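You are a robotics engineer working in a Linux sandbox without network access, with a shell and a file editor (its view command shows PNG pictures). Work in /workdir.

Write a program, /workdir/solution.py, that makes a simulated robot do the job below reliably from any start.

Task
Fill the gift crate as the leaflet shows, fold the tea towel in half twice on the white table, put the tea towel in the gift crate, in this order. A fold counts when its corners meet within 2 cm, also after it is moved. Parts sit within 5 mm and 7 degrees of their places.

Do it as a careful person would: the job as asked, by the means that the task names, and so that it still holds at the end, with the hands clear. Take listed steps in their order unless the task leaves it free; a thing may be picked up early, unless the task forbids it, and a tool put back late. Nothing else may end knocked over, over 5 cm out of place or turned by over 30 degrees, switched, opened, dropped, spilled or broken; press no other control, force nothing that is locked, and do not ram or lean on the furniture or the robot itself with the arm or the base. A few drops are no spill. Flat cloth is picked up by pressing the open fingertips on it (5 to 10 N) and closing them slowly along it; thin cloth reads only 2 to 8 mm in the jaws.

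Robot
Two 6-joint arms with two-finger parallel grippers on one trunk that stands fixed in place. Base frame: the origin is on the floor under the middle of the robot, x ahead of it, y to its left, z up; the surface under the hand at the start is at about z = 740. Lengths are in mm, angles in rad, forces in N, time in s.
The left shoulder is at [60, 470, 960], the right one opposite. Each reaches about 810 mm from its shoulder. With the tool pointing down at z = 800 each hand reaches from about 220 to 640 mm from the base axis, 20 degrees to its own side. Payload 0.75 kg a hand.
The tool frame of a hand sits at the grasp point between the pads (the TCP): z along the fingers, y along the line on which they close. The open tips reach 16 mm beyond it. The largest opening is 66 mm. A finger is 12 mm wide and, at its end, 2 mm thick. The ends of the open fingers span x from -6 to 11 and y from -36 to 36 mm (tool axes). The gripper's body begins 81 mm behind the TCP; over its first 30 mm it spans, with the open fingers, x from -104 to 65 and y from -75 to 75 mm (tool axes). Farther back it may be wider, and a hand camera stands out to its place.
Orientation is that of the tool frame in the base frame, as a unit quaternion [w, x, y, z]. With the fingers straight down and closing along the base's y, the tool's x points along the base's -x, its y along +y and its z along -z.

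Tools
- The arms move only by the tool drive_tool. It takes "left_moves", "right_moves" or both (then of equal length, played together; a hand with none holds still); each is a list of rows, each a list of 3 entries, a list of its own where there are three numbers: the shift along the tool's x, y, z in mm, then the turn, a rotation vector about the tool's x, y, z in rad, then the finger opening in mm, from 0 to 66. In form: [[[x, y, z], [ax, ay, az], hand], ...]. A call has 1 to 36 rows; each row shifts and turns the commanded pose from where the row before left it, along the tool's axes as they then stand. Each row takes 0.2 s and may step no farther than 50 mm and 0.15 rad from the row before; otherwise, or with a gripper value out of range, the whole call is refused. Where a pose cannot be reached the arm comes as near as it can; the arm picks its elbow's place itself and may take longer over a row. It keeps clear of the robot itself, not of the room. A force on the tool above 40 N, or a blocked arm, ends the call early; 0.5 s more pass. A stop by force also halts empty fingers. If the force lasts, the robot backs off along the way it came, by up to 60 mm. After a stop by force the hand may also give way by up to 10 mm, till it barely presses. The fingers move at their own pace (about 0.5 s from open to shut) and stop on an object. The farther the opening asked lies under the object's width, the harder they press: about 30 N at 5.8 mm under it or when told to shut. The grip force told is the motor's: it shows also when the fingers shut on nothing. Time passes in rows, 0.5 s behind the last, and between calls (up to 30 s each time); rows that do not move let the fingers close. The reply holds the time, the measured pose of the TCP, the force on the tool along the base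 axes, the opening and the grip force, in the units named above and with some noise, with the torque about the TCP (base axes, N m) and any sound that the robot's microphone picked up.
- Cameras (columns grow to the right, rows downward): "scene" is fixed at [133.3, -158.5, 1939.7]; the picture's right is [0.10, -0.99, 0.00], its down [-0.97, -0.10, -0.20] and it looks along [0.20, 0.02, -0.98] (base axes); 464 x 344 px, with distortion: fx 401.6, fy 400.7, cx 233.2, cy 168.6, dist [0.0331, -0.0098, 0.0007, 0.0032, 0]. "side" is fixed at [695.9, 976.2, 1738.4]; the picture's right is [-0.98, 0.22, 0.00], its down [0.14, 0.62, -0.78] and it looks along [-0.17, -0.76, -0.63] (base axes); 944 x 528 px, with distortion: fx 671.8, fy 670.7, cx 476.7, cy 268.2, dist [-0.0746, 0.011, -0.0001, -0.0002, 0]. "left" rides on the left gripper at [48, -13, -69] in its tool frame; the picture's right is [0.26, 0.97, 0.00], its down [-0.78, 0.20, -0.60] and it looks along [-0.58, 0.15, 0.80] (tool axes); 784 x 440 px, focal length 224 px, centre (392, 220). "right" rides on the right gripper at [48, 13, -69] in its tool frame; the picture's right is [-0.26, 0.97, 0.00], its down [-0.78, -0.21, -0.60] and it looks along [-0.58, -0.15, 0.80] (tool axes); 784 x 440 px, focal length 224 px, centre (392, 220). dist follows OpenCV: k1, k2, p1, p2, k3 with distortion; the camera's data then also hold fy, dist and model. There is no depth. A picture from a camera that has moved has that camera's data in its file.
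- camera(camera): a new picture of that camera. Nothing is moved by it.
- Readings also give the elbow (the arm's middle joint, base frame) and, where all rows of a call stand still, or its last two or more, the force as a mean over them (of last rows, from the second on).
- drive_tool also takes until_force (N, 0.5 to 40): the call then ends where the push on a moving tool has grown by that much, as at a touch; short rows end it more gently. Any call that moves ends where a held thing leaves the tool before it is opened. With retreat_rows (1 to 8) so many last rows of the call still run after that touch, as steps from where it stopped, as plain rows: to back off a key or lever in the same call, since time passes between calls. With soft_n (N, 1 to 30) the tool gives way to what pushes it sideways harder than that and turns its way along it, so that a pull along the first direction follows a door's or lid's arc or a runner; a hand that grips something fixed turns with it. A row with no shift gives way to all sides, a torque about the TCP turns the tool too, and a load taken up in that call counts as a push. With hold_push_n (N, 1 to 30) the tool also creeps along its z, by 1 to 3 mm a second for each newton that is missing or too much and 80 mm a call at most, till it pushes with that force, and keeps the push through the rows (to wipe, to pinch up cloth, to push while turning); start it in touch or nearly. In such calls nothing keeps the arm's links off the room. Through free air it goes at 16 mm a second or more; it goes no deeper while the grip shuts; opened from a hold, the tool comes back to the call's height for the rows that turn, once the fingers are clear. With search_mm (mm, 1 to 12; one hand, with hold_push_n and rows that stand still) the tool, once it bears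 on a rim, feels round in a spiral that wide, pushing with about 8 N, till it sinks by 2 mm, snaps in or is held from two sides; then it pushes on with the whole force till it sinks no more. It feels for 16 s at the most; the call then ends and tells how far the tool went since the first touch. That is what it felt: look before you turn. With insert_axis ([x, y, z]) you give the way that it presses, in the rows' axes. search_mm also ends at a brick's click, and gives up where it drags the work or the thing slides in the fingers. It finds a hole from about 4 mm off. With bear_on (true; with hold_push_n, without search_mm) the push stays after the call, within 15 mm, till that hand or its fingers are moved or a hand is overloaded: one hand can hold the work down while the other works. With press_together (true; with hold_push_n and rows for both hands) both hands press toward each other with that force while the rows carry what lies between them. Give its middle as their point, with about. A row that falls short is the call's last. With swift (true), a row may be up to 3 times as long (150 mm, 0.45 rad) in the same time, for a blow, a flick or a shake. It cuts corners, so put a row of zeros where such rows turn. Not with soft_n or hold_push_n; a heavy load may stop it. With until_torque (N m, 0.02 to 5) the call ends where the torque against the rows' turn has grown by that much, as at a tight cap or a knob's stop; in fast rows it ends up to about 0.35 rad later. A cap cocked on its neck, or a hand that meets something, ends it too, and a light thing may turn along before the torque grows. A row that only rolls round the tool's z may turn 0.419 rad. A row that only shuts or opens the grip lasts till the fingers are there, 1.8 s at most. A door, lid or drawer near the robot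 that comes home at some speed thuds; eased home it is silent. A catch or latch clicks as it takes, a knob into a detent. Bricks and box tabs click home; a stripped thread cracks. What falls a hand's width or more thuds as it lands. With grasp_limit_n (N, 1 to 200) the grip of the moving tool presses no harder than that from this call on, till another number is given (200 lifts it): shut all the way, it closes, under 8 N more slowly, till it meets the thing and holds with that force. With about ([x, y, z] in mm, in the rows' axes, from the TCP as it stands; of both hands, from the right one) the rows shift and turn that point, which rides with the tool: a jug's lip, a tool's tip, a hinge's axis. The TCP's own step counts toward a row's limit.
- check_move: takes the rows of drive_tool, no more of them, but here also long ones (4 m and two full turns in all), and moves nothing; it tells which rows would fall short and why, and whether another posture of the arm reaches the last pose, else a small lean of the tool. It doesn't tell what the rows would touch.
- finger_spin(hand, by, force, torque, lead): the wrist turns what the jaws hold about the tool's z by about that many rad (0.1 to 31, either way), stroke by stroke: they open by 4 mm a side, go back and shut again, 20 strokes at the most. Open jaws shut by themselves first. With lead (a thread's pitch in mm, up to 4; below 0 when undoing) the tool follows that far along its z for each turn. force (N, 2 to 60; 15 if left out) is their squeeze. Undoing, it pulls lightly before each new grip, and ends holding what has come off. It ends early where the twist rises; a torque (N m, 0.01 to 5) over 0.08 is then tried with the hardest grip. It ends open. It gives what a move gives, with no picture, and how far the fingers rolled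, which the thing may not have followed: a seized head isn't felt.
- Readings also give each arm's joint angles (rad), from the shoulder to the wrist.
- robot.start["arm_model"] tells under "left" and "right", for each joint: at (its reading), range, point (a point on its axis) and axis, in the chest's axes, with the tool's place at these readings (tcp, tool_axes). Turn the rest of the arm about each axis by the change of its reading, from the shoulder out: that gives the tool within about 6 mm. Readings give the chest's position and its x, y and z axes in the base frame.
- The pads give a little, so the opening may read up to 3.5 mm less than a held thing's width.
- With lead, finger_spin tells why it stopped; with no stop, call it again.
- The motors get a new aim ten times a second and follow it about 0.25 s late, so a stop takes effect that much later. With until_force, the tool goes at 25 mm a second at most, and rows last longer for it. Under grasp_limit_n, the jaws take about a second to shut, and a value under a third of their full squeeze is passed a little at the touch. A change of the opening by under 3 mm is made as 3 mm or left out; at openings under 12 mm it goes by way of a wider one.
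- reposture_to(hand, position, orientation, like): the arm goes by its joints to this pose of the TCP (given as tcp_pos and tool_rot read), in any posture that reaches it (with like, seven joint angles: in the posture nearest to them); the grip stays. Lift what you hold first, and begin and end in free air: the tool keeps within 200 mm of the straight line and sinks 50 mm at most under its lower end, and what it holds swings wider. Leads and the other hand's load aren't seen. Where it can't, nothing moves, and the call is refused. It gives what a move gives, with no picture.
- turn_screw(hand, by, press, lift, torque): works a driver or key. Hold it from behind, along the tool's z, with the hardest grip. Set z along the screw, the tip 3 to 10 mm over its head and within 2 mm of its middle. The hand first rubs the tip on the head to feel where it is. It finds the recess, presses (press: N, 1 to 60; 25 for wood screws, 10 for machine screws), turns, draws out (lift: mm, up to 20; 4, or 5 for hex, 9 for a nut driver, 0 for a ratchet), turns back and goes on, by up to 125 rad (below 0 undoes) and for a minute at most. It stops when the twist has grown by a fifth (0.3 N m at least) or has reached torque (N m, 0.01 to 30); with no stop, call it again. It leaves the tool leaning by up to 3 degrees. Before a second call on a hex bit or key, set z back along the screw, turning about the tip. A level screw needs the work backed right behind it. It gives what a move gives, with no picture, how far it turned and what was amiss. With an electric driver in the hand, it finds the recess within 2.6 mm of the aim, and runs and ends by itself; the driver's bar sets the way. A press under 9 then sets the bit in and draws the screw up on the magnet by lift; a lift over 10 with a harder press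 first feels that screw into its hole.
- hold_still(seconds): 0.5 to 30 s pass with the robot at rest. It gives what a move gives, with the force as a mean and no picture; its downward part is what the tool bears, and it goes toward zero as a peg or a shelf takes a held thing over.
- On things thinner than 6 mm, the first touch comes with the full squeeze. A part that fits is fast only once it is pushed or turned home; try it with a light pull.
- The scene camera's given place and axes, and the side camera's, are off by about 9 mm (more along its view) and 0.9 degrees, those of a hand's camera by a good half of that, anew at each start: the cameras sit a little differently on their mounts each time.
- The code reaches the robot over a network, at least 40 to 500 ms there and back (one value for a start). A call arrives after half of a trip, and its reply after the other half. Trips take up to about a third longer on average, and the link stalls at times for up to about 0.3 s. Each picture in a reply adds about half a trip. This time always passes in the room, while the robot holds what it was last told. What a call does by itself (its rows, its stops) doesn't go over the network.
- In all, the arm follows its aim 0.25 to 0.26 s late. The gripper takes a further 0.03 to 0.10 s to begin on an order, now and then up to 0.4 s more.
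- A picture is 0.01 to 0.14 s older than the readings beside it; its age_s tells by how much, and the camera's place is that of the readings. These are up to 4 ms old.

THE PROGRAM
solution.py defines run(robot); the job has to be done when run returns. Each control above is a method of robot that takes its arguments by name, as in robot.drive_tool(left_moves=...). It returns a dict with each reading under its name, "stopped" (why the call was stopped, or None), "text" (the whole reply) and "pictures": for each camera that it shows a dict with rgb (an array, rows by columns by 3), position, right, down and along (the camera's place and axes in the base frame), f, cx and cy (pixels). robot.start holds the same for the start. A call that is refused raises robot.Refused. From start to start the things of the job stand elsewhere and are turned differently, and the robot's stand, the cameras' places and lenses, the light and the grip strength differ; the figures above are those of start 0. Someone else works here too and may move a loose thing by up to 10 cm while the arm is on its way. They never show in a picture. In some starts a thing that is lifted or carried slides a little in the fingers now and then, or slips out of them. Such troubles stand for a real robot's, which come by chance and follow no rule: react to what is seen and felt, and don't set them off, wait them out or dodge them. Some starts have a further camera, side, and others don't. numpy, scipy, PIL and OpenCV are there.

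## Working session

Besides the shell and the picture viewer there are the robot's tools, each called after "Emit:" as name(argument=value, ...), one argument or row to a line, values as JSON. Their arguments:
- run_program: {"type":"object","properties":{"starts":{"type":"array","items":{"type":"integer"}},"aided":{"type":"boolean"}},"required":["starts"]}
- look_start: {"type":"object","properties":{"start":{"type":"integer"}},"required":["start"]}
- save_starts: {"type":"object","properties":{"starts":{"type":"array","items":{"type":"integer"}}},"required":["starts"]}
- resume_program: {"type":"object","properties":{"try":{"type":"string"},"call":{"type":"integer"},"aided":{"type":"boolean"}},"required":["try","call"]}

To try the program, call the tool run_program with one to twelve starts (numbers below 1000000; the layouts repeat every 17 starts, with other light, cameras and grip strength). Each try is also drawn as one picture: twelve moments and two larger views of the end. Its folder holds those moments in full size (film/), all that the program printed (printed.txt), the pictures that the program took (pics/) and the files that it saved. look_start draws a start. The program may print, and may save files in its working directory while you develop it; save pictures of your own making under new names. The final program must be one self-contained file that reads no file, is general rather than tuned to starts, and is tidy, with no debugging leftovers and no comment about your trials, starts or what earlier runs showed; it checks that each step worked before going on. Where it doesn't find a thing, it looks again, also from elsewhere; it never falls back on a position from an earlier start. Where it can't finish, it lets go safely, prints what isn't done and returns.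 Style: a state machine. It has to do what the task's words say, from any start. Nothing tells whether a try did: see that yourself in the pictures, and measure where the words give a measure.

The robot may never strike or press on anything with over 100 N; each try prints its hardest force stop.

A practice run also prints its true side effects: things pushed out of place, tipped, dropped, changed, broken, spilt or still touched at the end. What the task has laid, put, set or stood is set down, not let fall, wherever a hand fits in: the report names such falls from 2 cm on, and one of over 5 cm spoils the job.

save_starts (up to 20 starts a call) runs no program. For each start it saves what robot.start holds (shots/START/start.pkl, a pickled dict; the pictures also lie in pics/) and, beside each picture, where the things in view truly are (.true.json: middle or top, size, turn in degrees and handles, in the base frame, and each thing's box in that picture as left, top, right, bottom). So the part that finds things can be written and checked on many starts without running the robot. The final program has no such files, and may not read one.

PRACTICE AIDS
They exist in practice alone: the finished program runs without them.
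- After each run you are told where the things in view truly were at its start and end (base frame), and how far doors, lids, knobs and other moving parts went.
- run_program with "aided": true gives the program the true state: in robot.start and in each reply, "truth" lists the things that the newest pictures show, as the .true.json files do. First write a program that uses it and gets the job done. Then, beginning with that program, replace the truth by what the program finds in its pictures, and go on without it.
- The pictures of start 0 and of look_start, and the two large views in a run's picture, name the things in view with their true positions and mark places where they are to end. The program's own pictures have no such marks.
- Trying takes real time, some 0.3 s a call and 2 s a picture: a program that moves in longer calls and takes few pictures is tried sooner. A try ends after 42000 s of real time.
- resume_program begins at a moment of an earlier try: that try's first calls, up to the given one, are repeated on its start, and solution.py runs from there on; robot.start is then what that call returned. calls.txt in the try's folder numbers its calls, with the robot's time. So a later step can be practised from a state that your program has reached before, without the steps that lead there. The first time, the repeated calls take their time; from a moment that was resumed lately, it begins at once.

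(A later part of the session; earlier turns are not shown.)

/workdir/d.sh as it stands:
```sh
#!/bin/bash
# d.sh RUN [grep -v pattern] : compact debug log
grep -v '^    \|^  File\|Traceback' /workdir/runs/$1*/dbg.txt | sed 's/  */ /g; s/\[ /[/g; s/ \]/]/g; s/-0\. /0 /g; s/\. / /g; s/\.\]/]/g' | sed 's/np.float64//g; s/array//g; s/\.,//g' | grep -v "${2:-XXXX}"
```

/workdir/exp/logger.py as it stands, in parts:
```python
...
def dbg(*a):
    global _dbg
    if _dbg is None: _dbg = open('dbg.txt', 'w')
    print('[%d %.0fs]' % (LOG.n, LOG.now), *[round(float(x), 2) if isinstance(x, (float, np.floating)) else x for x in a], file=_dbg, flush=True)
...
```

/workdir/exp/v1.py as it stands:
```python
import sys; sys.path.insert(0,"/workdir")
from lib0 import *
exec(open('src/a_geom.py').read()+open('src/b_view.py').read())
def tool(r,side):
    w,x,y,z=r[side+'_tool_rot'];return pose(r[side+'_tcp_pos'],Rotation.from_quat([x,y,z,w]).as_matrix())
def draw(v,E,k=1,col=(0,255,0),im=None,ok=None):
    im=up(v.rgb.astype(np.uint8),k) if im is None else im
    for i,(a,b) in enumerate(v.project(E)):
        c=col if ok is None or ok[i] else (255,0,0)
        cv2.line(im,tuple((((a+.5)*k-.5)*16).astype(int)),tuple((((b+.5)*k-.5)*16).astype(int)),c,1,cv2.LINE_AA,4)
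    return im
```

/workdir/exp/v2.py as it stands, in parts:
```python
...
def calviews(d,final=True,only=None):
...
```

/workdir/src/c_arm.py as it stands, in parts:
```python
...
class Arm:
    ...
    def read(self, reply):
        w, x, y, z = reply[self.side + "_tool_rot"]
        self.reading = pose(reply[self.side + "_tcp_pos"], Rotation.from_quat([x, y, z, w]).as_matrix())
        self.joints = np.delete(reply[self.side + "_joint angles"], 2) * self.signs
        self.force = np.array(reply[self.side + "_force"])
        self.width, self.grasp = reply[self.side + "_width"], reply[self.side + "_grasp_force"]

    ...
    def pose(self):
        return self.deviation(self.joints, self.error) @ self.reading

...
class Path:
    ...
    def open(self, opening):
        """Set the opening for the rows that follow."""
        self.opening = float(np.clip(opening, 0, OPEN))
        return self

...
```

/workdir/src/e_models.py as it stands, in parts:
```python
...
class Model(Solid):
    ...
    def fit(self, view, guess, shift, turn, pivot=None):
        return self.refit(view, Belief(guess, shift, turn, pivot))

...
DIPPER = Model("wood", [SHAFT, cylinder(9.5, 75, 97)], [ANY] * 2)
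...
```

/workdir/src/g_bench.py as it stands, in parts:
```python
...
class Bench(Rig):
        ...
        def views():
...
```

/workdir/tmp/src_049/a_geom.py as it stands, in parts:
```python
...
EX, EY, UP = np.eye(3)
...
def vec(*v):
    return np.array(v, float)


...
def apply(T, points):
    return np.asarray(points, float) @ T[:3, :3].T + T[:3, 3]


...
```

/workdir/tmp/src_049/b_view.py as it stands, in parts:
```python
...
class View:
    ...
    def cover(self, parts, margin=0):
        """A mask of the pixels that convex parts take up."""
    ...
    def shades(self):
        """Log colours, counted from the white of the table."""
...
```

View /workdir/tmp/a.png

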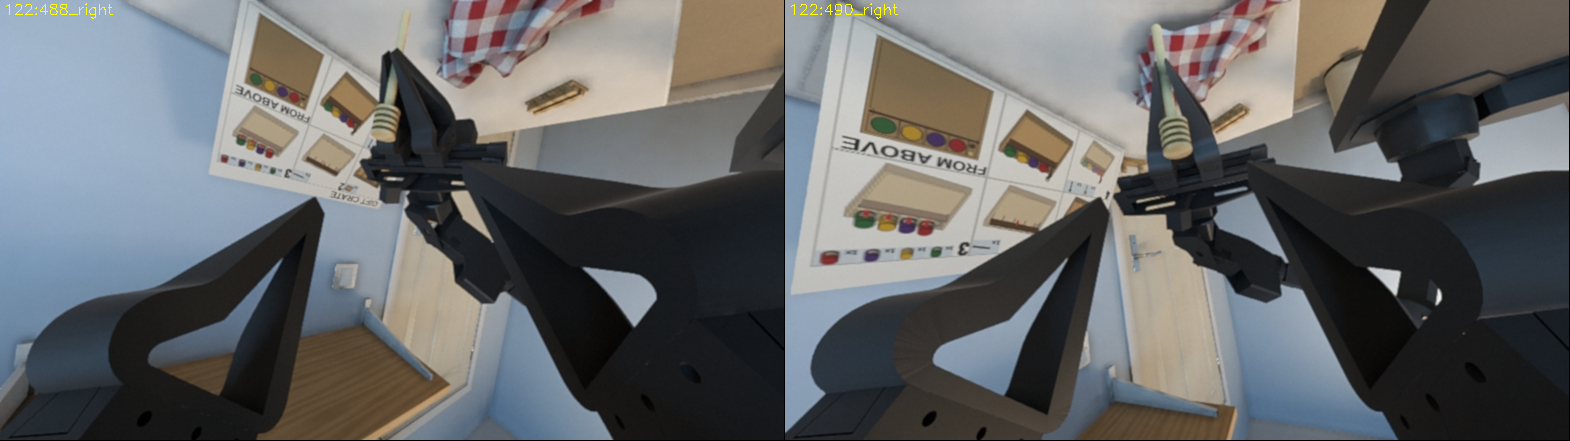

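```bash
cd /workdir; ./d.sh 049_start125 ' off \|route\|  rec \|  crate\| crate right\|search.*None' | awk -F'[][ ]' '($2>=76 && $2<=131) || ($2>=405 && $2<=452)' | cut -c1-170 | head -90
```

```text
[76 98s] follow [-1.6 2.7 6.3 -0.1 -0.1 0.2]
[77 98s] load right divider 4.9 38 0.84 [1.9 0.8 2.2 -0.5 -0.8 -0.5] err [-0.1 -0.1 0.1 -0.7 39.8 40] [1.2 2.1 0.1]
[77 98s] == CARRY
[77 98s] == PLACE
[77 98s] place divider 5.3
[78 102s] STOP stopped in row 7 (right hand): the held thing left the tool; the commanded pose is now the measured one
[78 102s] TROUBLE PLACE stopped in row 7 (right hand): the held thing left the tool; the commanded pose is now the measured one
[81 102s] == RESCUE_PART
[87 108s] follow [-1.8 2.8 7 -0.2 -0.1 0.2]
[87 108s] == FIND_PART
[89 110s] search right 0.72 [404.22 -632.13 739.89]
[94 116s] confirm [0.64 0.53] [416.01 -612.15 746.99] [0.8 0.59 0]
[94 116s] found divider [-3 3.9 0 0.5 90 90]
[94 116s] == PICK
[94 116s] pick divider right [-76 -3 21]/90/w42
[96 118s] sight divider 57 0.52 [2.3 -6.7 -0.7 0.7 0.3 0.3] err [-0.7 -2.8 -0.7 0.7 89.9 90]
[99 120s] sight divider 75 0.48 [0.1 -1.2 -0.4 0.6 0.6 -0.2] err [-0.6 -4 -1.2 0.5 90 90]
[102 123s] STOP stopped in row 1 (right hand): the force on the tool passed its limit at 45 N (the readings are from after the stop); the commanded pose is now the measur
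[102 123s] TROUBLE PICK stopped in row 1 (right hand): the force on the tool passed its limit at 45 N (the readings are from after the stop); the commanded pose is now th
[105 123s] == RESCUE_PART
[111 129s] follow [-1.2 2 4.1 -0.2 0 0.2]
[111 129s] == FIND_PART
[113 131s] search right 0.71 [440.18 -611.96 739.18]
[118 137s] confirm [0.61 0.76] [422.31 -623.44 740.44] [-0.81 -0.59 0.09]
[118 137s] found divider [2.3 -2.4 0 0 90 90]
[118 137s] == PICK
[118 137s] pick divider right [76 -3 21]/90/w42
[120 139s] sight divider 58 0.52 [-3.7 -0.5 -0.8 0.8 0.6 0.3] err [-1.3 -2.9 -0.8 0.3 90 90]
[123 141s] sight divider 75 0.46 [0.8 -1.5 -0.2 0.1 0.2 -0.1] err [-0.6 -4.4 -1 0.1 90 90]
[126 144s] STOP stopped in row 1 (right hand): the force on the tool passed its limit at 40 N (the readings are from after the stop); the commanded pose is now the measur
[126 144s] TROUBLE PICK stopped in row 1 (right hand): the force on the tool passed its limit at 40 N (the readings are from after the stop); the commanded pose is now th
[129 144s] == RESCUE_PART
[130 145s] STOP stopped in row 1 (right hand): the held thing left the tool; the commanded pose is now the measured one
[130 145s] TROUBLE RESCUE_PART stopped in row 1 (right hand): the held thing left the tool; the commanded pose is now the measured one
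[405 442s] sink 0 0 [1.8 -0.8 6.3 -0.1 -0.4 -0.3] [0.4 -0.3 1.2]
[406 443s] sink 0 0 [-0.1 -0.5 0.7 0 0.3 -0] [4.2 0.1 3.9]
[408 446s] == CHECK_PART
[409 446s] verify green jar right 30 0.93 [1.2 0.7 -1.2 -0.2 0.5 -0] true [-0.5 -1.9 -0.5 -67 0]
[409 446s] == NEXT_PART
[409 446s] == PICK
[409 446s] pick spoon left [2 6 53]/90/w7
[411 453s] sight spoon 54 0.18 [0 -16.8 -0.5 -0.1 0.2 -0.1] err [82.9 -76.4 57.4 33.8 0.2 104]
[411 453s] TROUBLE PICK it is not where it was
[414 453s] == RESCUE_PART
[420 462s] follow [1.1 1.5 0.1 -0.2 0 0.5]
[420 462s] == FIND_PART
[422 464s] search left 0.7 [589.64 487.19 741.87]
[427 469s] confirm [0.47 0.53] [544.18 509.32 744.16] [-0.88 0.47 -0.07]
[427 469s] found spoon [-17.8 9.3 -2.4 20.8 90 104]
[427 469s] == PICK
[427 469s] pick spoon left [0 -4 36]/80/w7
[429 472s] sight spoon 46 0.43 [3.3 -1.5 0.7 -0.7 -1.2 2.7] err [-14.5 7.9 -1.7 23.5 91.3 104]
[431 473s] sight spoon 45 0.37 [-0.1 -1 0.9 0 -0.1 -1.4] err [-14.7 6.8 -0.7 22.1 91.5 104]
[434 475s] sight spoon 48 0.39 [0.9 0.9 0.6 -0.2 -0.2 -1.3] err [-13.8 7.6 -0.1 20.8 91.7 104]
[436 478s] closed 5.6 [1.3 -1.1 -0.2 -0.1 0.1 -0.1]
[438 479s] load left spoon 5.6 30 0.41 [4.4 0.2 1.1 -0.1 -3.1 -1] err [-17.6 9.6 -3.7 18.7 94.7 103] [-18.7 -6.4 -3.7]
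[438 479s] == CARRY
[438 479s] == HAND_OVER
[438 479s] hand over [0 3 83]/25/w20 5.93 [360 -50 880] -0.52 0.0
[440 483s] load left spoon 5.6 28 0.28 [0.9 0.6 0.3 -0.1 -1 -0.4] err [-3.6 -2.5 22.7 -53.9 1.3 9] [0.1 -0.8 22.7]
[442 486s] sight spoon 40 0.46 [-1.1 2.2 -2.4 4.7 1.6 0.4] err [-4 1.1 19.5 -53.5 3.7 9]
[444 488s] sight spoon 45 0.33 [5.8 1.2 -2.8 -1.6 0 0.1] err [1.8 2.3 16.6 -53.4 2.2 9]
[447 490s] sight spoon 49 0.4 [1.3 -1 -3.1 0.5 -0.6 -0.6] err [3.2 1.3 13.6 -54 2.6 9]
[449 493s] closed 3.1 [-0.8 3.9 1.5 0.4 0 0.3]
[449 493s] TROUBLE HAND_OVER the fingers missed it
[452 493s] == RESCUE_PART
```

```bash
cd /workdir; python3 - <<'E'
import glob,re,numpy as np
for f in sorted(glob.glob('runs/0[24][29]_*/dbg.txt')):
    for l in open(f):
        if ' load ' in l:
            b=re.findall(r'\[([^\]]*)\]',l)
            try: x=np.array(b[1].split(),float); rel=np.array(b[3].split(),float)
            except Exception: continue
            m=float(l[:l.index('[',3)].split()[-1])
            if abs(x[:3]).max()>3.5 or abs(x[3:]).max()>4.5 or m<0.4 or abs(rel).max()>5: print(f[5:17],l.strip()[:150])
E
```

```text
022_start102 [35 50s]   load left divider 4.8 28 0.74 [ 0.3 -0.8 -1.1  2.2  3.6  0.5] err [ 0.1 -1.7  6.   1.3  4.8  1. ] [-1.2 -2.4  6. ]
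022_start102 [51 73s]   load left divider 4.8 43 0.85 [ 0.9  0.7 -4.5 -0.4  0.2  0.6] err [ 7.1 -0.1  0.3  0.2  0.8  0. ] [-0.1 -0.4  0.3]
022_start102 [185 366s]   load left spoon 5.6 36 0.9 [-2.5  0.4  3.6  0.4 -2.7  0.3] err [ 3.2 -0.5 -2.3  0.8  2.6  1. ] [-1.9 -1.4 -2.3]
022_start102 [206 392s]   load left spoon 3.0 4 0.0 [0. 0. 0. 0. 0. 0.] err [ 7.8 -0.2 -1.9  1.1  0.2  2. ] [-0.5 -0.6 -1.9]
022_start102 [247 453s]   load left dipper 17.6 4 0.0 [0. 0. 0. 0. 0. 0.] err [ 8.8 -0.7 -0.4 -0.   0.1  0. ] [-0.7 -1.7 -0.4]
022_start104 [65 102s]   load left divider 4.8 41 0.85 [ 0.8  0.4 -6.6 -1.2  0.7 -1. ] err [-1.1  0.5  4.1  1.7  0.6  1. ] [-5.   1.6  4.1]
022_start104 [65 102s]   load right divider 4.8 39 0.91 [ 1.8  0.4  1.3  2.3 -0.9  0.1] err [-0.6  0.7  1.7 -0.   1.4  1. ] [-5.3  2.2  1.7]
022_start104 [190 369s]   load left spoon 5.5 24 0.94 [-2.5 -0.8  2.5  0.  -2.8  0.1] err [ 0.2 -4.9 -0.3 -1.3  2.6  0. ] [ 0.9  6.4 -0.3]
022_start104 [231 491s]   load left dipper 5.5 21 0.78 [-0.  -0.   2.2  0.1 -1.3 -0.2] err [ 1.  -8.4  4.6 -0.   1.4  0. ] [4.5 7.2 4.6]
022_start104 [233 500s]   load left dipper 5.5 21 0.78 [-0.1 -1.  -0.7  0.1  3.3 -0.4] err [ 3.4 -2.3  2.5 -0.   3.9  2. ] [-3.   7.7  2.5]
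022_start105 [63 89s]   load left divider 4.8 41 0.86 [ 3.6 -0.   1.6  0.1  0.4  0.3] err [-1.8 -0.2  0.2  0.1  0.2  1. ] [ 3.  -0.3  0.2]
022_start105 [80 111s]   load right red jar 43.6 13 0.95 [ 2.1  0.3  4.1 -0.2 -1.2  0. ] err [ 2.3  0.   0.5 -0.   1.3  1. ] [-0.   0.4  0.5]
022_start105 [101 136s]   load right purple jar 42.2 22 0.92 [ 1.3  0.   5.9 -0.3  1.6  0.1] err [1.8 0.8 0.5 0.  1.7 0. ] [ 0.4 -0.7  0.5]
022_start105 [201 361s]   load left spoon 3.0 13 0.94 [-1.2 -0.1 -5.1  0.3  2.  -0.2] err [0.9 0.2 3.  0.2 2.5 2. ] [ 1.9 -0.   3. ]
022_start105 [252 499s]   load right dipper 17.6 39 0.31 [-2.7 -0.6  2.7  0.2  0.7 -0.2] err [ 4.2  2.2 -0.7 -0.   1.7  0. ] [-1.3 -2.3 -0.7]
022_start105 [257 504s]   load left dipper 17.6 4 0.0 [0. 0. 0. 0. 0. 0.] err [ 1.5 -0.6  0.7 -0.   0.5  1. ] [1.4 0.4 0.7]
022_start105 [257 504s]   load right dipper 17.6 38 0.32 [-2.8 -0.7  2.9  0.1  0.7 -0.2] err [ 3.7  2.  -0.6 -0.   0.5  1. ] [-1.  -2.1 -0.6]
022_start106 [62 95s]   load left divider 4.9 56 0.76 [1.1 0.  0.3 0.6 4.8 0.8] err [ 2.  -3.9  0.5 -0.4  4.6  4. ] [-1.8  0.7  0.5]
022_start106 [87 139s]   load left divider 4.9 55 0.83 [ 5.4 -0.   1.   0.6  0.4  0.2] err [ 2.1 -6.   0.7  0.4  1.   2. ] [-4.   0.9  0.7]
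022_start106 [226 419s]   load left spoon 5.7 24 0.89 [-2.9  0.3  1.4 -0.2 -3.2  0.5] err [ 1.1 -0.3 -3.6 -0.5  3.4  0. ] [ 3.   6.5 -3.6]
022_start106 [243 442s]   load left spoon 3.1 8 0.96 [-0.6 -0.1  0.4  0.  -0.1 -0. ] err [ 4.2 -3.1  5.2  0.4  0.1  1. ] [-1.7 -1.7  5.2]
022_start106 [243 442s]   load right spoon 3.1 2 0.0 [0. 0. 0. 0. 0. 0.] err [ 4.2 -3.1  5.2  0.4  0.1  1. ] [-1.7 -1.7  5.2]
022_start106 [248 446s]   load left spoon 3.1 6 0.95 [-0.  -0.   0.   0.   0.3  0. ] err [ 3.5 -2.7  5.2 -0.3  0.2  1. ] [-1.4 -1.   5.2]
022_start106 [248 446s]   load right spoon 3.1 2 0.0 [0. 0. 0. 0. 0. 0.] err [ 3.5 -2.7  5.2 -0.3  0.2  1. ] [-1.4 -1.   5.2]
022_start107 [64 112s]   load right divider 5.0 38 0.67 [ 1.5 -0.3 -0.5  1.4 -0.7  0.5] err [ 4.2 -0.7 -0.5  0.1  3.5  3. ] [-5.3 -0.7 -0.5]
022_start107 [77 135s]   load left divider 5.0 56 0.8 [-5.6 -0.6  0.5 -0.8 -2.   0.2] err [-0.5 -0.2  1.   0.1  1.9  2. ] [-0.  -1.8  1. ]
022_start107 [117 232s]   load right divider 8.8 93 0.48 [-0.9  1.2 -0.5 -0.1 -2.5  1.5] err [120.3  82.3  13.7  89.4   1.7   9. ] [-126.4  -71.    13.7]
022_start108 [51 65s]   load left divider 4.9 26 0.88 [-2.4  0.3 -2.   0.2 -0.9  0.7] err [-0.7 -6.6 -0.  -0.7  0.7  1. ] [ 5.3  2.1 -0. ]
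022_start108 [62 88s]   load right divider 4.9 38 0.87 [-1.8  0.7 -0.3  0.5 -5.5  1.3] err [-1.3 -8.3 -1.5 -0.6  1.9  2. ] [ 6.6  0.4 -1.5]
022_start109 [36 46s]   load left divider 4.9 39 0.95 [-0.9  0.5  1.2 -3.2 -1.3 -1.7] err [-7.  -0.9 -6.4 -0.6  3.3  1. ] [-2.  -1.  -6.4]
022_start109 [81 118s]   load right red jar 42.7 27 0.84 [ 2.9 -0.1  4.   0.  -0.8  0. ] err [-4.6 -0.7  0.5  0.   0.8  3. ] [ 0.4 -1.   0.5]
022_start110 [38 52s]   load left divider 4.9 31 0.97 [-0.8 -0.   2.3 -2.5 -3.4 -0.2] err [ 2.6  0.9 -5.7 -0.2  4.4  5. ] [-2.5  2.3 -5.7]
022_start110 [222 328s]   load left spoon 5.8 30 0.78 [ 0.2 -0.8  2.7  0.1 -1.9 -0.6] err [ 2.2 -0.1 -3.1 -0.7  2.   1. ] [-0.9  5.1 -3.1]
022_start110 [239 379s]   load left spoon 3.2 19 0.97 [-4.6 -0.2  0.9  0.1  1.3 -0. ] err [0.  1.4 3.5 0.1 1.1 1. ] [-1.9  0.7  3.5]
022_start110 [266 408s]   load left dipper 5.8 29 0.7 [ 0.2  0.4  1.9  0.2 -2.9  0.3] err [ 5.  -2.3 -2.8  0.   3.4  0. ] [ 0.5  8.6 -2.8]
022_start110 [268 416s]   load left dipper 5.8 27 0.68 [-0.1 -0.7 -1.2 -0.1  2.5 -0.7] err [6.8 0.  0.8 0.  3.5 4. ] [-2.8  8.3  0.8]
022_start111 [36 43s]   load left divider 5.1 30 0.81 [-0.   0.3 -0.2 -0.5  1.2  0.4] err [ 2.6 -2.5 -0.1  0.2  1.9  1. ] [-0.2 -5.1 -0.1]
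022_start111 [52 65s]   load left divider 5.1 41 0.87 [ 3.1  0.2 -3.9  0.7 -0.3  0.3] err [ 0.3 -3.7 -0.3 -0.5  0.2  1. ] [-0.8  0.3 -0.3]
022_start111 [63 87s]   load left divider 5.1 36 0.79 [ 2.5  0.4 -5.3 -0.4 -0.3 -0. ] err [ 1.2 -8.4  1.8  0.6  0.7  1. ] [-6.1  1.4  1.8]
022_start111 [63 87s]   load right divider 5.1 43 0.62 [ 1.5  0.1  0.8  1.  -0.2  0. ] err [ 1.2 -8.9  0.1 -0.2  1.   1. ] [-6.6  1.5  0.1]
022_start111 [246 487s]   load left dipper 5.7 31 0.65 [ 5.   0.1  0.  -0.1  2.4 -0.5] err [ 2.6 -2.  -4.4 -0.   2.9  0. ] [ 0.7 -1.1 -4.4]
022_start117 [37 56s]   load left divider 4.9 31 0.79 [ 0.7  0.4 -1.4  0.4  4.6 -0.5] err [-2.9 -0.7 11.8  1.2  4.3  4. ] [-1.6 -1.4 11.8]
022_start117 [52 75s]   load left divider 4.9 62 0.83 [ 5.7  0.9 11.6  0.9 -0.9  0.3] err [-1.4  2.   1.1  0.2  1.1  1. ] [0.3 0.8 1.1]
022_start117 [144 227s]   load left purple jar 44.1 24 0.69 [-2.  -0.1  2.4  0.  -1.9 -0. ] err [-1.1  0.3 -1.8 -0.   0.5  0. ] [ 5.1 -2.8 -1.8]
022_start117 [266 449s]   load left spoon 5.8 54 0.71 [-2.6  0.   4.5  0.2 -0.1 -0.5] err [-0.3  0.5 -0.9  0.2  1.5  1. ] [10.7 -4.5 -0.9]
022_start117 [284 475s]   load right spoon 3.2 0 0.0 [0. 0. 0. 0. 0. 0.] err [-3.2  0.   3.9  0.2  0.8  0. ] [0.4 1.6 3.9]
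022_start117 [315 510s]   load left dipper 5.8 33 0.78 [-0.6  0.6 -1.2  0.  -1.7 -0.1] err [-1.6  2.7 -0.9 -0.   3.6  4. ] [ 8.4 -1.5 -0.9]
022_start117 [331 531s]   load left dipper 17.7 10 0.32 [ 0.  -0.   0.5 -0.   1.3  0. ] err [-2.3 -0.9 -1.   0.   2.   1. ] [ 1.2  0.4 -1. ]
022_start117 [331 531s]   load right dipper 17.7 41 0.32 [-1.9 -0.5  1.4 -0.5  1.4  0.4] err [-2.5  1.2 -1.   0.   1.7  1. ] [ 1.3  2.5 -1. ]
022_start117 [336 535s]   load left dipper 17.7 3 0.0 [0. 0. 0. 0. 0. 0.] err [-1.9  0.3 -0.8  0.   0.3  0. ] [ 1.6  1.5 -0.8]
022_start117 [336 535s]   load right dipper 17.7 21 0.35 [-2.3 -0.6  1.9 -0.4  1.6  0.3] err [-1.9  2.2 -1.5  0.   1.9  0. ] [ 2.   3.4 -1.5]
049_start103 [254 300s]   load left dipper 5.5 33 0.77 [ 1.1  0.5  1.4 -0.1  3.4 -0.4] err [ 3.1  2.3  1.1 -0.   3.7  2. ] [0.1 5.5 1.1]
049_start103 [270 320s]   load left dipper 17.7 20 0.64 [ 5.1  0.1  3.8 -0.2 -1.   0.1] err [-2.1  4.3 -8.3  0.   1.3  1. ] [-1.5  0.1 -8.3]
049_start103 [270 320s]   load right dipper 17.7 31 0.48 [ 1.2 -0.   1.7  0.7 -0.3 -0.3] err [ -2.3   3.7 -10.3   0.    1.5   1. ] [ -0.9   0.  -10.3]
049_start103 [275 323s]   load left dipper 17.7 20 0.62 [ 0.6  0.   1.2 -0.   0.6  0. ] err [ -2.4   4.2 -11.    0.    0.8   1. ] [ -1.4  -0.1 -11. ]
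049_start103 [275 323s]   load right dipper 17.7 31 0.5 [-0.9 -0.   0.1  0.   0.5 -0. ] err [ -1.9   4.1 -10.7   0.    1.2   1. ] [ -1.3   0.4 -10.7]
049_start109 [130 156s]   load right red jar 43.7 52 0.21 [-0.1 -1.3 -1.9  1.1 -3.8  1.8] err [ 4.9  3.  -1.3  0.  89.6 92. ] [ 9.9  4.7 -1.3]
049_start109 [194 234s]   load right purple jar 42.7 48 0.39 [-0.5  0.4 -0.2  0.1  3.1 -0.3] err [-3.3  1.6 -0.9 -0.  92.6 90. ] [ 2.9  1.2 -0.9]
049_start109 [312 364s]   load left spoon 3.0 24 0.89 [-4.1 -0.1  3.3 -0.   2.6  0. ] err [-6.3 -0.8  0.1  0.7  1.9  2. ] [-1.6 -2.3  0.1]
049_start109 [312 364s]   load right spoon 3.0 1 0.0 [0. 0. 0. 0. 0. 0.] err [-6.3 -0.8  0.1  0.7  1.9  2. ] [-1.6 -2.3  0.1]
049_start109 [316 366s]   load right spoon 3.0 0 0.0 [0. 0. 0. 0. 0. 0.] err [-5.  -0.7 -0.   0.6  0.6  0. ] [-0.3 -2.1 -0. ]
049_start109 [334 387s]   load left dipper 5.7 36 0.78 [ 3.6 -0.5  2.5  0.1 -0.6  0.1] err [-3.8 -2.8 -0.7  0.   1.4  1. ] [-1.2 -2.8 -0.7]
049_start109 [351 411s]   load left dipper 17.6 2 0.0 [0. 0. 0. 0. 0. 0.] err [-5.   0.9 -1.5 -0.   1.5  1. ] [-0.6 -0.3 -1.5]
049_start109 [355 414s]   load left dipper 17.6 0 0.0 [0. 0. 0. 0. 0. 0.] err [-5.4  2.8 -1.5 -0.   0.2  2. ] [-1.   1.5 -1.5]
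049_start109 [355 414s]   load right dipper 17.6 16 0.38 [ 0.3  0.1 -0.3 -0.   0.6  0.1] err [-5.6  2.  -1.4 -0.   0.3  2. ] [-1.2  0.8 -1.4]
049_start119 [36 42s]   load left divider 5.1 31 0.54 [ 0.2  0.6 -0.8 -0.7 -3.5  0.6] err [ 1.3  5.3 -8.  -1.4  2.9  1. ] [ 5.7 -1.7 -8. ]
049_start119 [67 89s]   load left divider 4.8 37 0.85 [ 2.4  0.3  0.1 -0.7 -4.6  1.1] err [ 5.9 -0.1 -0.4 -1.   5.1  4. ] [ 1.8 -0.9 -0.4]
049_start119 [118 170s]   load left divider 4.8 36 0.85 [ 2.9  0.3  0.  -0.5 -4.6  1. ] err [ 6.4  0.5 -0.6 -0.7  4.7  4. ] [ 2.1 -1.3 -0.6]
049_start119 [144 211s]   load left divider 4.8 34 0.84 [ 4.2  0.6 -1.1 -0.2  2.6  1.3] err [ 6.3  2.8  0.4 -1.   2.4  3. ] [ 4.  -1.7  0.4]
049_start119 [144 211s]   load right divider 4.8 30 0.96 [ 0.8 -0.7 -0.7  0.1  0.6 -1.2] err [5.5 3.9 0.7 0.1 2.9 3. ] [ 5.2 -0.8  0.7]
049_start119 [157 228s]   load left divider 4.8 37 0.82 [-5.5 -0.5  0.5 -0.2 -0.1  0. ] err [ 5.  -1.1  1.6  0.5  0.4  1. ] [-0.4 -0.   1.6]
049_start119 [183 268s]   load left divider 4.8 37 0.78 [-3.8 -0.3  0.1 -0.2 -0.   0. ] err [4.7 0.  1.8 0.  0.2 1. ] [1.4 0.7 1.8]
049_start119 [335 457s]   load left spoon 5.8 27 0.91 [-0.3  0.7  0.   0.1 -0.6  0.2] err [-1.   2.2 -0.7  1.7  1.2  0. ] [ 2.4  5.3 -0.7]
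049_start119 [355 481s]   load left spoon 3.2 4 0.0 [0. 0. 0. 0. 0. 0.] err [ 6.   0.6 -1.8 -0.1  0.5  1. ] [ 0.5 -0.7 -1.8]
049_start121 [37 56s]   load left divider 4.8 27 0.88 [ 0.  -0.   0.6 -0.5  0.7  0.1] err [-2.  -3.3 -1.   0.3  1.3  1. ] [-1.5  5.3 -1. ]
049_start121 [262 372s]   load left spoon 5.6 37 0.7 [ 1.9 -0.5 -0.5 -0.2 -1.   0.4] err [-1.7  0.3 -3.2  1.3  1.1  3. ] [-5.2  3.4 -3.2]
049_start121 [309 438s]   load left dipper 5.5 33 0.65 [-1.7 -0.4  1.4 -0.  -0.1  0. ] err [-0.7 -3.3  1.2 -0.   0.3  0. ] [0.4 6.2 1.2]
049_start121 [323 463s]   load right dipper 17.4 35 0.86 [-1.3 -0.5  3.9 -0.4  1.8  0.3] err [-1.7 -3.6 -1.1  0.   1.7  0. ] [ 0.2  2.3 -1.1]
049_start121 [328 468s]   load left dipper 17.4 16 0.57 [ 3.8 -0.  -0.4 -0.2 -3.8  0.1] err [-2.1 -3.7 -2.3  0.   3.6  2. ] [ 0.1  1.8 -2.3]
049_start121 [328 468s]   load right dipper 17.4 21 0.89 [-3.9 -0.2  1.1 -0.1  3.5 -0. ] err [-0.5 -3.9 -1.4  0.   0.4  2. ] [ 0.3  3.3 -1.4]
049_start122 [66 92s]   load left divider 5.0 40 0.91 [ 3.9  0.1 -0.   0.   1.   0.1] err [-2.5 -2.7  0.5  0.   0.9  1. ] [3.5 0.5 0.5]
049_start122 [134 174s]   load right purple jar 42.3 22 0.92 [ 1.3 -0.1  4.6  0.  -0.2 -0. ] err [ 0.4 -0.4  0.4  0.   0.2  1. ] [ 1.7 -1.6  0.4]
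049_start124 [64 85s]   load left divider 5.0 42 0.83 [ 3.5  0.5 -4.9 -1.9  4.7 -0.7] err [ 8.7 -1.2  0.4  2.   4.9  4. ] [-5.7  0.8  0.4]
049_start124 [64 85s]   load right divider 5.0 43 0.79 [ 0.9 -0.8 -1.7  1.6 -1.   1. ] err [10.3 -0.4  0.8  0.1  3.8  4. ] [-7.4  0.1  0.8]
049_start124 [77 102s]   load left divider 5.0 49 0.82 [-4.2 -0.3  3.9 -0.5 -0.   0.4] err [ 3.8 -1.4  0.3 -0.   0.7  1. ] [-1.  -0.1  0.3]
049_start124 [89 125s]   load left divider 5.0 41 0.74 [ 1.   0.3 -1.  -1.1  5.2  0.2] err [ 5.  -1.2 -0.9  0.3  5.1  5. ] [-1.9 -0.7 -0.9]
049_start125 [68 90s]   load right divider 4.9 39 0.91 [-0.2  0.4  2.5  1.4 -4.   1. ] err [ 2.5 -6.2  0.3  0.1  4.2  5. ] [6.2 0.8 0.3]
049_start125 [156 168s]   load right divider 40.9 58 0.75 [-4.1  0.7 -0.5 -0.  -0.7  0.8] err [-1.4 -3.1  0.1 -0.3 90.1 90. ] [ 2.5 -0.5  0.1]
049_start125 [438 479s]   load left spoon 5.6 30 0.41 [ 4.4  0.2  1.1 -0.1 -3.1 -1. ] err [-17.6   9.6  -3.7  18.7  94.7 103. ] [-18.7  -6.4  -3.7]
049_start125 [440 483s]   load left spoon 5.6 28 0.28 [ 0.9  0.6  0.3 -0.1 -1.  -0.4] err [ -3.6  -2.5  22.7 -53.9   1.3   9. ] [ 0.1 -0.8 22.7]
049_start125 [458 502s]   load left spoon 5.8 33 0.29 [-0.3  0.7  0.3  0.1  1.   1.5] err [-21.2  -5.5  -0.2 -84.3  82.7  97. ] [ -7.9 -18.3  -0.2]
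049_start125 [460 507s]   load left spoon 5.8 27 0.34 [ 1.8  1.8 -4.4 -0.2  1.8  1. ] err [-1.2  2.7 26.2 89.6  3.  13. ] [-3.   4.1 26.2]
049_start125 [478 525s]   load left spoon 5.8 29 0.3 [ 1.3  1.8 -1.   0.   1.4  2.1] err [-24.   -6.6   1.5 -85.4  82.5  97. ] [ -8.6 -21.2   1.5]
049_start125 [480 531s]   load left spoon 5.8 28 0.21 [ 0.9  0.9 -1.2 -0.1 -0.8 -0. ] err [-1.2 -2.2 28.4 89.   1.3 13. ] [ 1.1  1.3 28.4]
049_start125 [498 549s]   load left spoon 5.8 31 0.26 [-1.4  2.9 -3.4 -0.2  2.1  2.1] err [-25.4  -7.1   4.7 -82.4  81.6  97. ] [ -8.9 -22.6   4.7]
049_start125 [500 554s]   load left spoon 5.8 27 0.24 [-1.9 -0.8  1.   0.1 -0.9 -0.3] err [  1.1  -6.   27.7 -89.8   1.5  14. ] [ 5.6  1.1 27.7]
049_start125 [519 573s]   load left spoon 5.6 29 0.19 [-0.3  0.9 -1.8 -0.2  1.3  0. ] err [-28.  -12.6   5.8 -72.4  82.3  97. ] [ -5.8 -27.9   5.8]
049_start125 [521 578s]   load left spoon 5.6 23 0.25 [ 0.  -0.1  0.4  0.  -0.4  0.1] err [ 3.6 -2.2 33.6 89.3  1.7 15. ] [ 3.8  5.3 33.6]
049_start125 [585 658s]   load left dipper 17.5 0 0.0 [0. 0. 0. 0. 0. 0.] err [ 0.4  0.2 -1.  -0.   0.5  0. ] [ 0.3  4.5 -1. ]
049_start127 [184 247s]   load left spoon 5.7 30 0.77 [-0.5 -0.4  3.2  0.1 -2.3  0.3] err [ 2.1 -4.2 -3.1  0.2  2.4  1. ] [-1.1 -7.3 -3.1]
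049_start127 [312 420s]   load left dipper 5.9 29 0.9 [-0.4  0.5 -1.1 -0.1 -0.  -0.3] err [ 2.9 -3.3 -2.4 -0.   0.5  0. ] [-2.3 -5.9 -2.4]
049_start129 [201 291s]   load left spoon 6.0 58 0.36 [-2.8 -0.   2.7  0.  -3.3 -0.4] err [-1.5 -1.2 -2.2  1.5  1.4  1. ] [ 1.9  1.1 -2.2]
049_start129 [203 298s]   load left spoon 6.0 55 0.29 [ 1.1 -1.5 -0.   0.2 -1.4 -0. ] err [-5.2 -4.2 -1.8  1.   1.   2. ] [-2.   3.6 -1.8]
049_start129 [219 320s]   load right spoon 3.1 2 0.0 [0. 0. 0. 0. 0. 0.] err [-3.2 -1.2  1.3  0.9  0.4  1. ] [1.1 0.7 1.3]
049_start129 [224 324s]   load right spoon 3.1 11 0.51 [ 3.9 -0.7  1.5 -1.1 -0.5  0.4] err [-2.9 -3.7 -1.9  1.   1.1  0. ] [-1.4  0.1 -1.9]
049_start131 [51 59s]   load left divider 5.0 64 0.91 [ 4.3 -0.6 -4.9  1.2 -0.1 -0.1] err [-1.2  1.5  0.4 -0.6  1.   1. ] [0.7 0.  0.4]
049_start131 [277 322s]   load right spoon 3.2 2 0.0 [0. 0. 0. 0. 0. 0.] err [-1.4  0.4  1.  -0.3  1.3  2. ] [0.1 0.7 1. ]
049_start133 [181 243s]   load left spoon 5.7 37 0.86 [-0.5 -0.   1.1 -0.2 -1.1  0.2] err [-1.5 -0.1 -1.2  1.8  0.7  1. ] [ 3.1  5.7 -1.2]
049_start133 [222 295s]   load left dipper 5.7 35 0.61 [-1.8 -0.   1.1 -0.   0.5 -0.4] err [-0.2  0.1  0.3 -0.   1.1  0. ] [2.5 6.6 0.3]
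049_start133 [240 318s]   load left dipper 17.4 4 0.0 [ 1.1 -0.  -0.5 -0.  -0.2 -0. ] err [0.  0.7 0.4 0.  0.2 1. ] [1.1 1.  0.4]
049_start134 [225 299s]   load left spoon 3.2 15 0.64 [ 2.5  0.  -1.5 -0.1  9.9  0.1] err [-16.7  -2.    2.7   1.2  10.    1. ] [-14.8   0.4   2.7]
049_start134 [225 299s]   load right spoon 3.2 10 0.5 [ 1.   0.6  0.5 -0.5 -0.8  0.5] err [-16.9  -1.    1.6   1.2   9.2   1. ] [-14.9   1.4   1.6]
049_start134 [229 302s]   load left spoon 3.2 14 0.6 [ 3.5 -0.  -4.8  0.   9.9 -0. ] err [-28.5  -3.6   1.    1.2   9.8  10. ] [-26.8   0.9   1. ]
049_start134 [229 302s]   load right spoon 3.2 4 0.0 [0. 0. 0. 0. 0. 0.] err [-28.5  -3.6   1.    1.2   9.8  10. ] [-26.8   0.9   1. ]
049_start134 [253 332s]   load left dipper 5.6 28 0.77 [-1.3  0.4 -0.9 -0.1  0.6  0.2] err [-1.9  3.5 -0.1 -0.   1.   0. ] [ 9.9 -2.2 -0.1]
049_start134 [270 353s]   load left dipper 17.2 11 0.42 [ 2.8  0.1  1.   0.   0.5 -0. ] err [-2.4 -0.8 -5.1  0.   0.4  1. ] [ 1.   0.9 -5.1]
049_start134 [270 353s]   load right dipper 17.2 28 0.4 [-4.6 -0.7 -1.2 -0.1  4.2  0.1] err [-1.9  0.1 -1.8  0.   4.6  1. ] [ 1.7  1.7 -1.8]
049_start134 [275 356s]   load left dipper 17.2 2 0.0 [0. 0. 0. 0. 0. 0.] err [-1.4  0.4 -2.   0.   0.3  5. ] [ 2.2  2.  -2. ]
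049_start134 [275 356s]   load right dipper 17.2 22 0.38 [ 0.1  0.2 -0.9 -0.6  4.6  0.4] err [-1.5 -3.2 -1.3  0.   4.6  5. ] [ 1.5 -1.5 -1.3]
```

```bash
cd /workdir; sed -n 1,99p src/b_view.py | grep -n "HUES" -A8 | head -30; sed -n 76,99p src/b_view.py; cat exp/v2.py
```

```text
9:HUES = {"red": (2, 13, 0.7), "purple": (66, 18, 0.5), "yellow": (-83, 11, 0.6), "green": (-148, 25, 0.4),
10-        "wood": (-50, 24, 0.24)}
11-
12-
13-def camera_pose(picture):
14-    axes = np.column_stack([picture["right"], picture["down"], picture["along"]])
15-    return pose(picture["position"], Rotation.from_matrix(axes).as_matrix())
16-
17-
            front, back = depth > 0, depth <= 0
            share = depth[front, None] / (depth[front, None] - depth[back])
            cuts = part[front, None] + share[..., None] * (part[back] - part[front, None])
            if front.any():
                pixels = self.project(np.vstack([part[front], cuts.reshape(-1, 3)]))
                hull = cv2.convexHull(np.round(pixels).astype(np.int32))
                cv2.fillConvexPoly(mask, hull, 255)
                cv2.polylines(mask, [hull], True, 255, 2 * margin + 1)
        return mask

    def shades(self):
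        """Log colours, counted from the white of the table."""
        spots = floor_plan((260, -250), (620, 400), 6, TABLE).reshape(-1, 3)
        colours = sample(self.rgb, self.project(spots[self.shows(spots)]))
        if len(colours) < 500:
            colours = self.rgb[self.hidden == 0][::20]
        palest = colours.min(1)
        white = np.median(colours[palest >= np.percentile(palest, 65)], 0)
        self.tints.append(np.log((white + 1) / (white[1] + 1)))
        usual = np.median(self.tints, 0)
        white = (white[1] + 1) * np.exp(np.clip(self.tints[-1], usual - 0.05, usual + 0.05))
        return np.log(cv2.GaussianBlur(self.rgb, (0, 0), 0.6) / white + np.float32(0.04))

import sys; sys.path.insert(0,"/workdir")
from lib0 import *
for _f in sorted(glob.glob('src/*.py')): exec(compile(open(_f).read(),_f,'exec'))
exec('def tool'+open('exp/v1.py').read().split('def tool')[1])
def g6(g): return np.r_[g[:3], g[3:] / DEG].round(1)
def calviews(d,final=True,only=None):
    "dict n -> calibrated View (with .cam .tool .truth .read)"
    C=pickle.load(open(f'runs/{d}/views.pkl','rb'));out={};th={}
    for n,name,kw,r,t in runlog(d):
        if 'left_tcp_pos' in r:last=r
        for t in r.get('truth') or []: th[t['name']+('_top' if 'top' in t else '')]=t
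        if n in C and (only is None or n in only):
            (c,p),=r['pictures'].items();p=dict(p,rgb=rd(f'runs/{d}/'+p['rgb']));v=View(p,C[n][0 if final else 1]);v.picture=p
            v.hidden=np.unpackbits(C[n][2])[:v.hidden.size].reshape(v.hidden.shape)*255;v.cam=c;v.arm=None if c=='scene' else c;v.tool=C[n][3];v.truth=dict(th);v.rd=last;v.n=n;out[n]=v
    return out
def tpose(t,z=740): return pose(at_height(t['centre'],z),rot(t['yaw']*DEG*UP))
def bright(im): return np.clip(im*min(2.5,200/np.percentile(im,90)),0,255).astype(np.uint8)
def rect(v,o,u,w,ur,wr,k,g=10,gamma=1):
    a,b=np.meshgrid(np.arange(ur[0],ur[1],1/k),np.arange(wr[1],wr[0],-1/k))
    px=v.project(o+a[...,None]*u+b[...,None]*w).astype(np.float32)
    im=bright(255*(np.maximum(cv2.remap(v.rgb,px,None,cv2.INTER_CUBIC),0)/255)**gamma)
    for x in range(int(np.ceil(ur[0]/g))*g,ur[1],g): im[::6,int((x-ur[0])*k)]=(0,255,0) if x else (0,0,255); cv2.putText(im,str(x),(int((x-ur[0])*k),10),0,.33,(255,0,255))
    for y in range(int(np.ceil(wr[0]/g+.01))*g,wr[1],g): im[int((wr[1]-y)*k),::6]=(0,255,0); cv2.putText(im,str(y),(0,int((wr[1]-y)*k)),0,.33,(255,0,255))
    return im
```

```bash
cd /workdir; cat > tmp/dh.py <<'E'
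exec(open('exp/v2.py').read())
import re
for d in sorted(glob.glob('runs/0[24][29]_start*')):
    d=d[5:]
    if not os.path.exists(f'runs/{d}/views.pkl'): continue
    ns=[int(re.match(r'\[(\d+)',l)[1]) for l in open(f'runs/{d}/dbg.txt') if 'sight dipper' in l or 'load right dipper' in l][:8]
    if not ns: continue
    V=calviews(d,only=set(ns));out=[]
    for n in ns:
        if n not in V: continue
        v=V[n];t=v.truth.get('syrup dipper')
        if not t or t['tilt']>8: continue
        T=pose(vec(*t['centre'])-48.5*UP);f=DIPPER.fit(v,T,4,.02)
        if f.score<.5: continue
        m=cv2.erode(v.cover([apply(f.pose,p) for p in DIPPER.parts]),np.ones((3,3)))>v.hidden
        s=v.shades[m];r,b=np.median(s[:,0]-s[:,1]),np.median(s[:,2]-s[:,1])
        out.append('%d/%.2f/%.1f/s%.1f'%(np.degrees(np.arctan2(b,r)),np.hypot(r,b),np.median(s[:,1]),f.score))
    print(d[4:],*out[1:8:2])
E
python3 tmp/dh.py 2>&1 | tail -24
```

```text
Traceback (most recent call last):
  File "/workdir/tmp/dh.py", line 5, in <module>
    if not os.path.exists(f'runs/{d}/views.pkl'): continue
           ^^
NameError: name 'os' is not defined. Did you forget to import 'os'?
```

```bash
cd /workdir; sed -i 's/^import re/import re,os/' tmp/dh.py; python3 tmp/dh.py 2>&1 | tail -24
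```

```text
start102 -67/0.17/-0.6/s0.6 -97/0.14/-0.3/s0.7 -78/0.16/-0.3/s0.7
start104 -91/0.13/-0.2/s0.8 -59/0.31/-0.7/s0.8
start105 -65/0.19/-0.4/s0.7 -99/0.15/-0.3/s0.7 -105/0.12/-0.3/s0.9
start106 -60/0.25/-0.6/s0.6 -91/0.18/-0.3/s0.7 -62/0.39/-0.8/s0.7
start110 -59/0.33/-0.9/s0.6 -93/0.17/-0.3/s0.6 -48/0.40/-0.7/s0.6
start111 -52/0.28/-0.6/s0.6 -77/0.21/-0.3/s0.7 -64/0.26/-0.2/s0.9
start117 -63/0.21/-0.4/s0.6 -104/0.13/-0.3/s0.7 -109/0.13/-0.6/s0.5
start103 -55/0.28/-0.6/s0.7 -81/0.18/-0.1/s0.7 -69/0.27/-0.7/s0.7
start109 -89/0.14/-0.1/s0.8 -105/0.13/-0.4/s0.9
start119
start121 -61/0.20/-0.4/s0.6 -92/0.16/-0.3/s0.7 -59/0.31/-0.8/s0.6
start122 -56/0.45/-0.6/s0.7 -106/0.13/-0.2/s0.7 -89/0.15/-0.3/s0.7 -105/0.13/-0.2/s0.7
start124
start125 -73/0.20/-0.2/s0.8 -69/0.26/-0.2/s0.9
start127 -60/0.24/-0.7/s0.7 -94/0.16/-0.3/s0.7 -55/0.42/-0.7/s0.8
start129
start131
start133 -69/0.19/-0.2/s0.6 -89/0.16/-0.3/s0.7 -62/0.30/-0.6/s0.7
start134 -65/0.22/-0.4/s0.6 -96/0.15/-0.2/s0.7 -101/0.14/-0.5/s0.8
```

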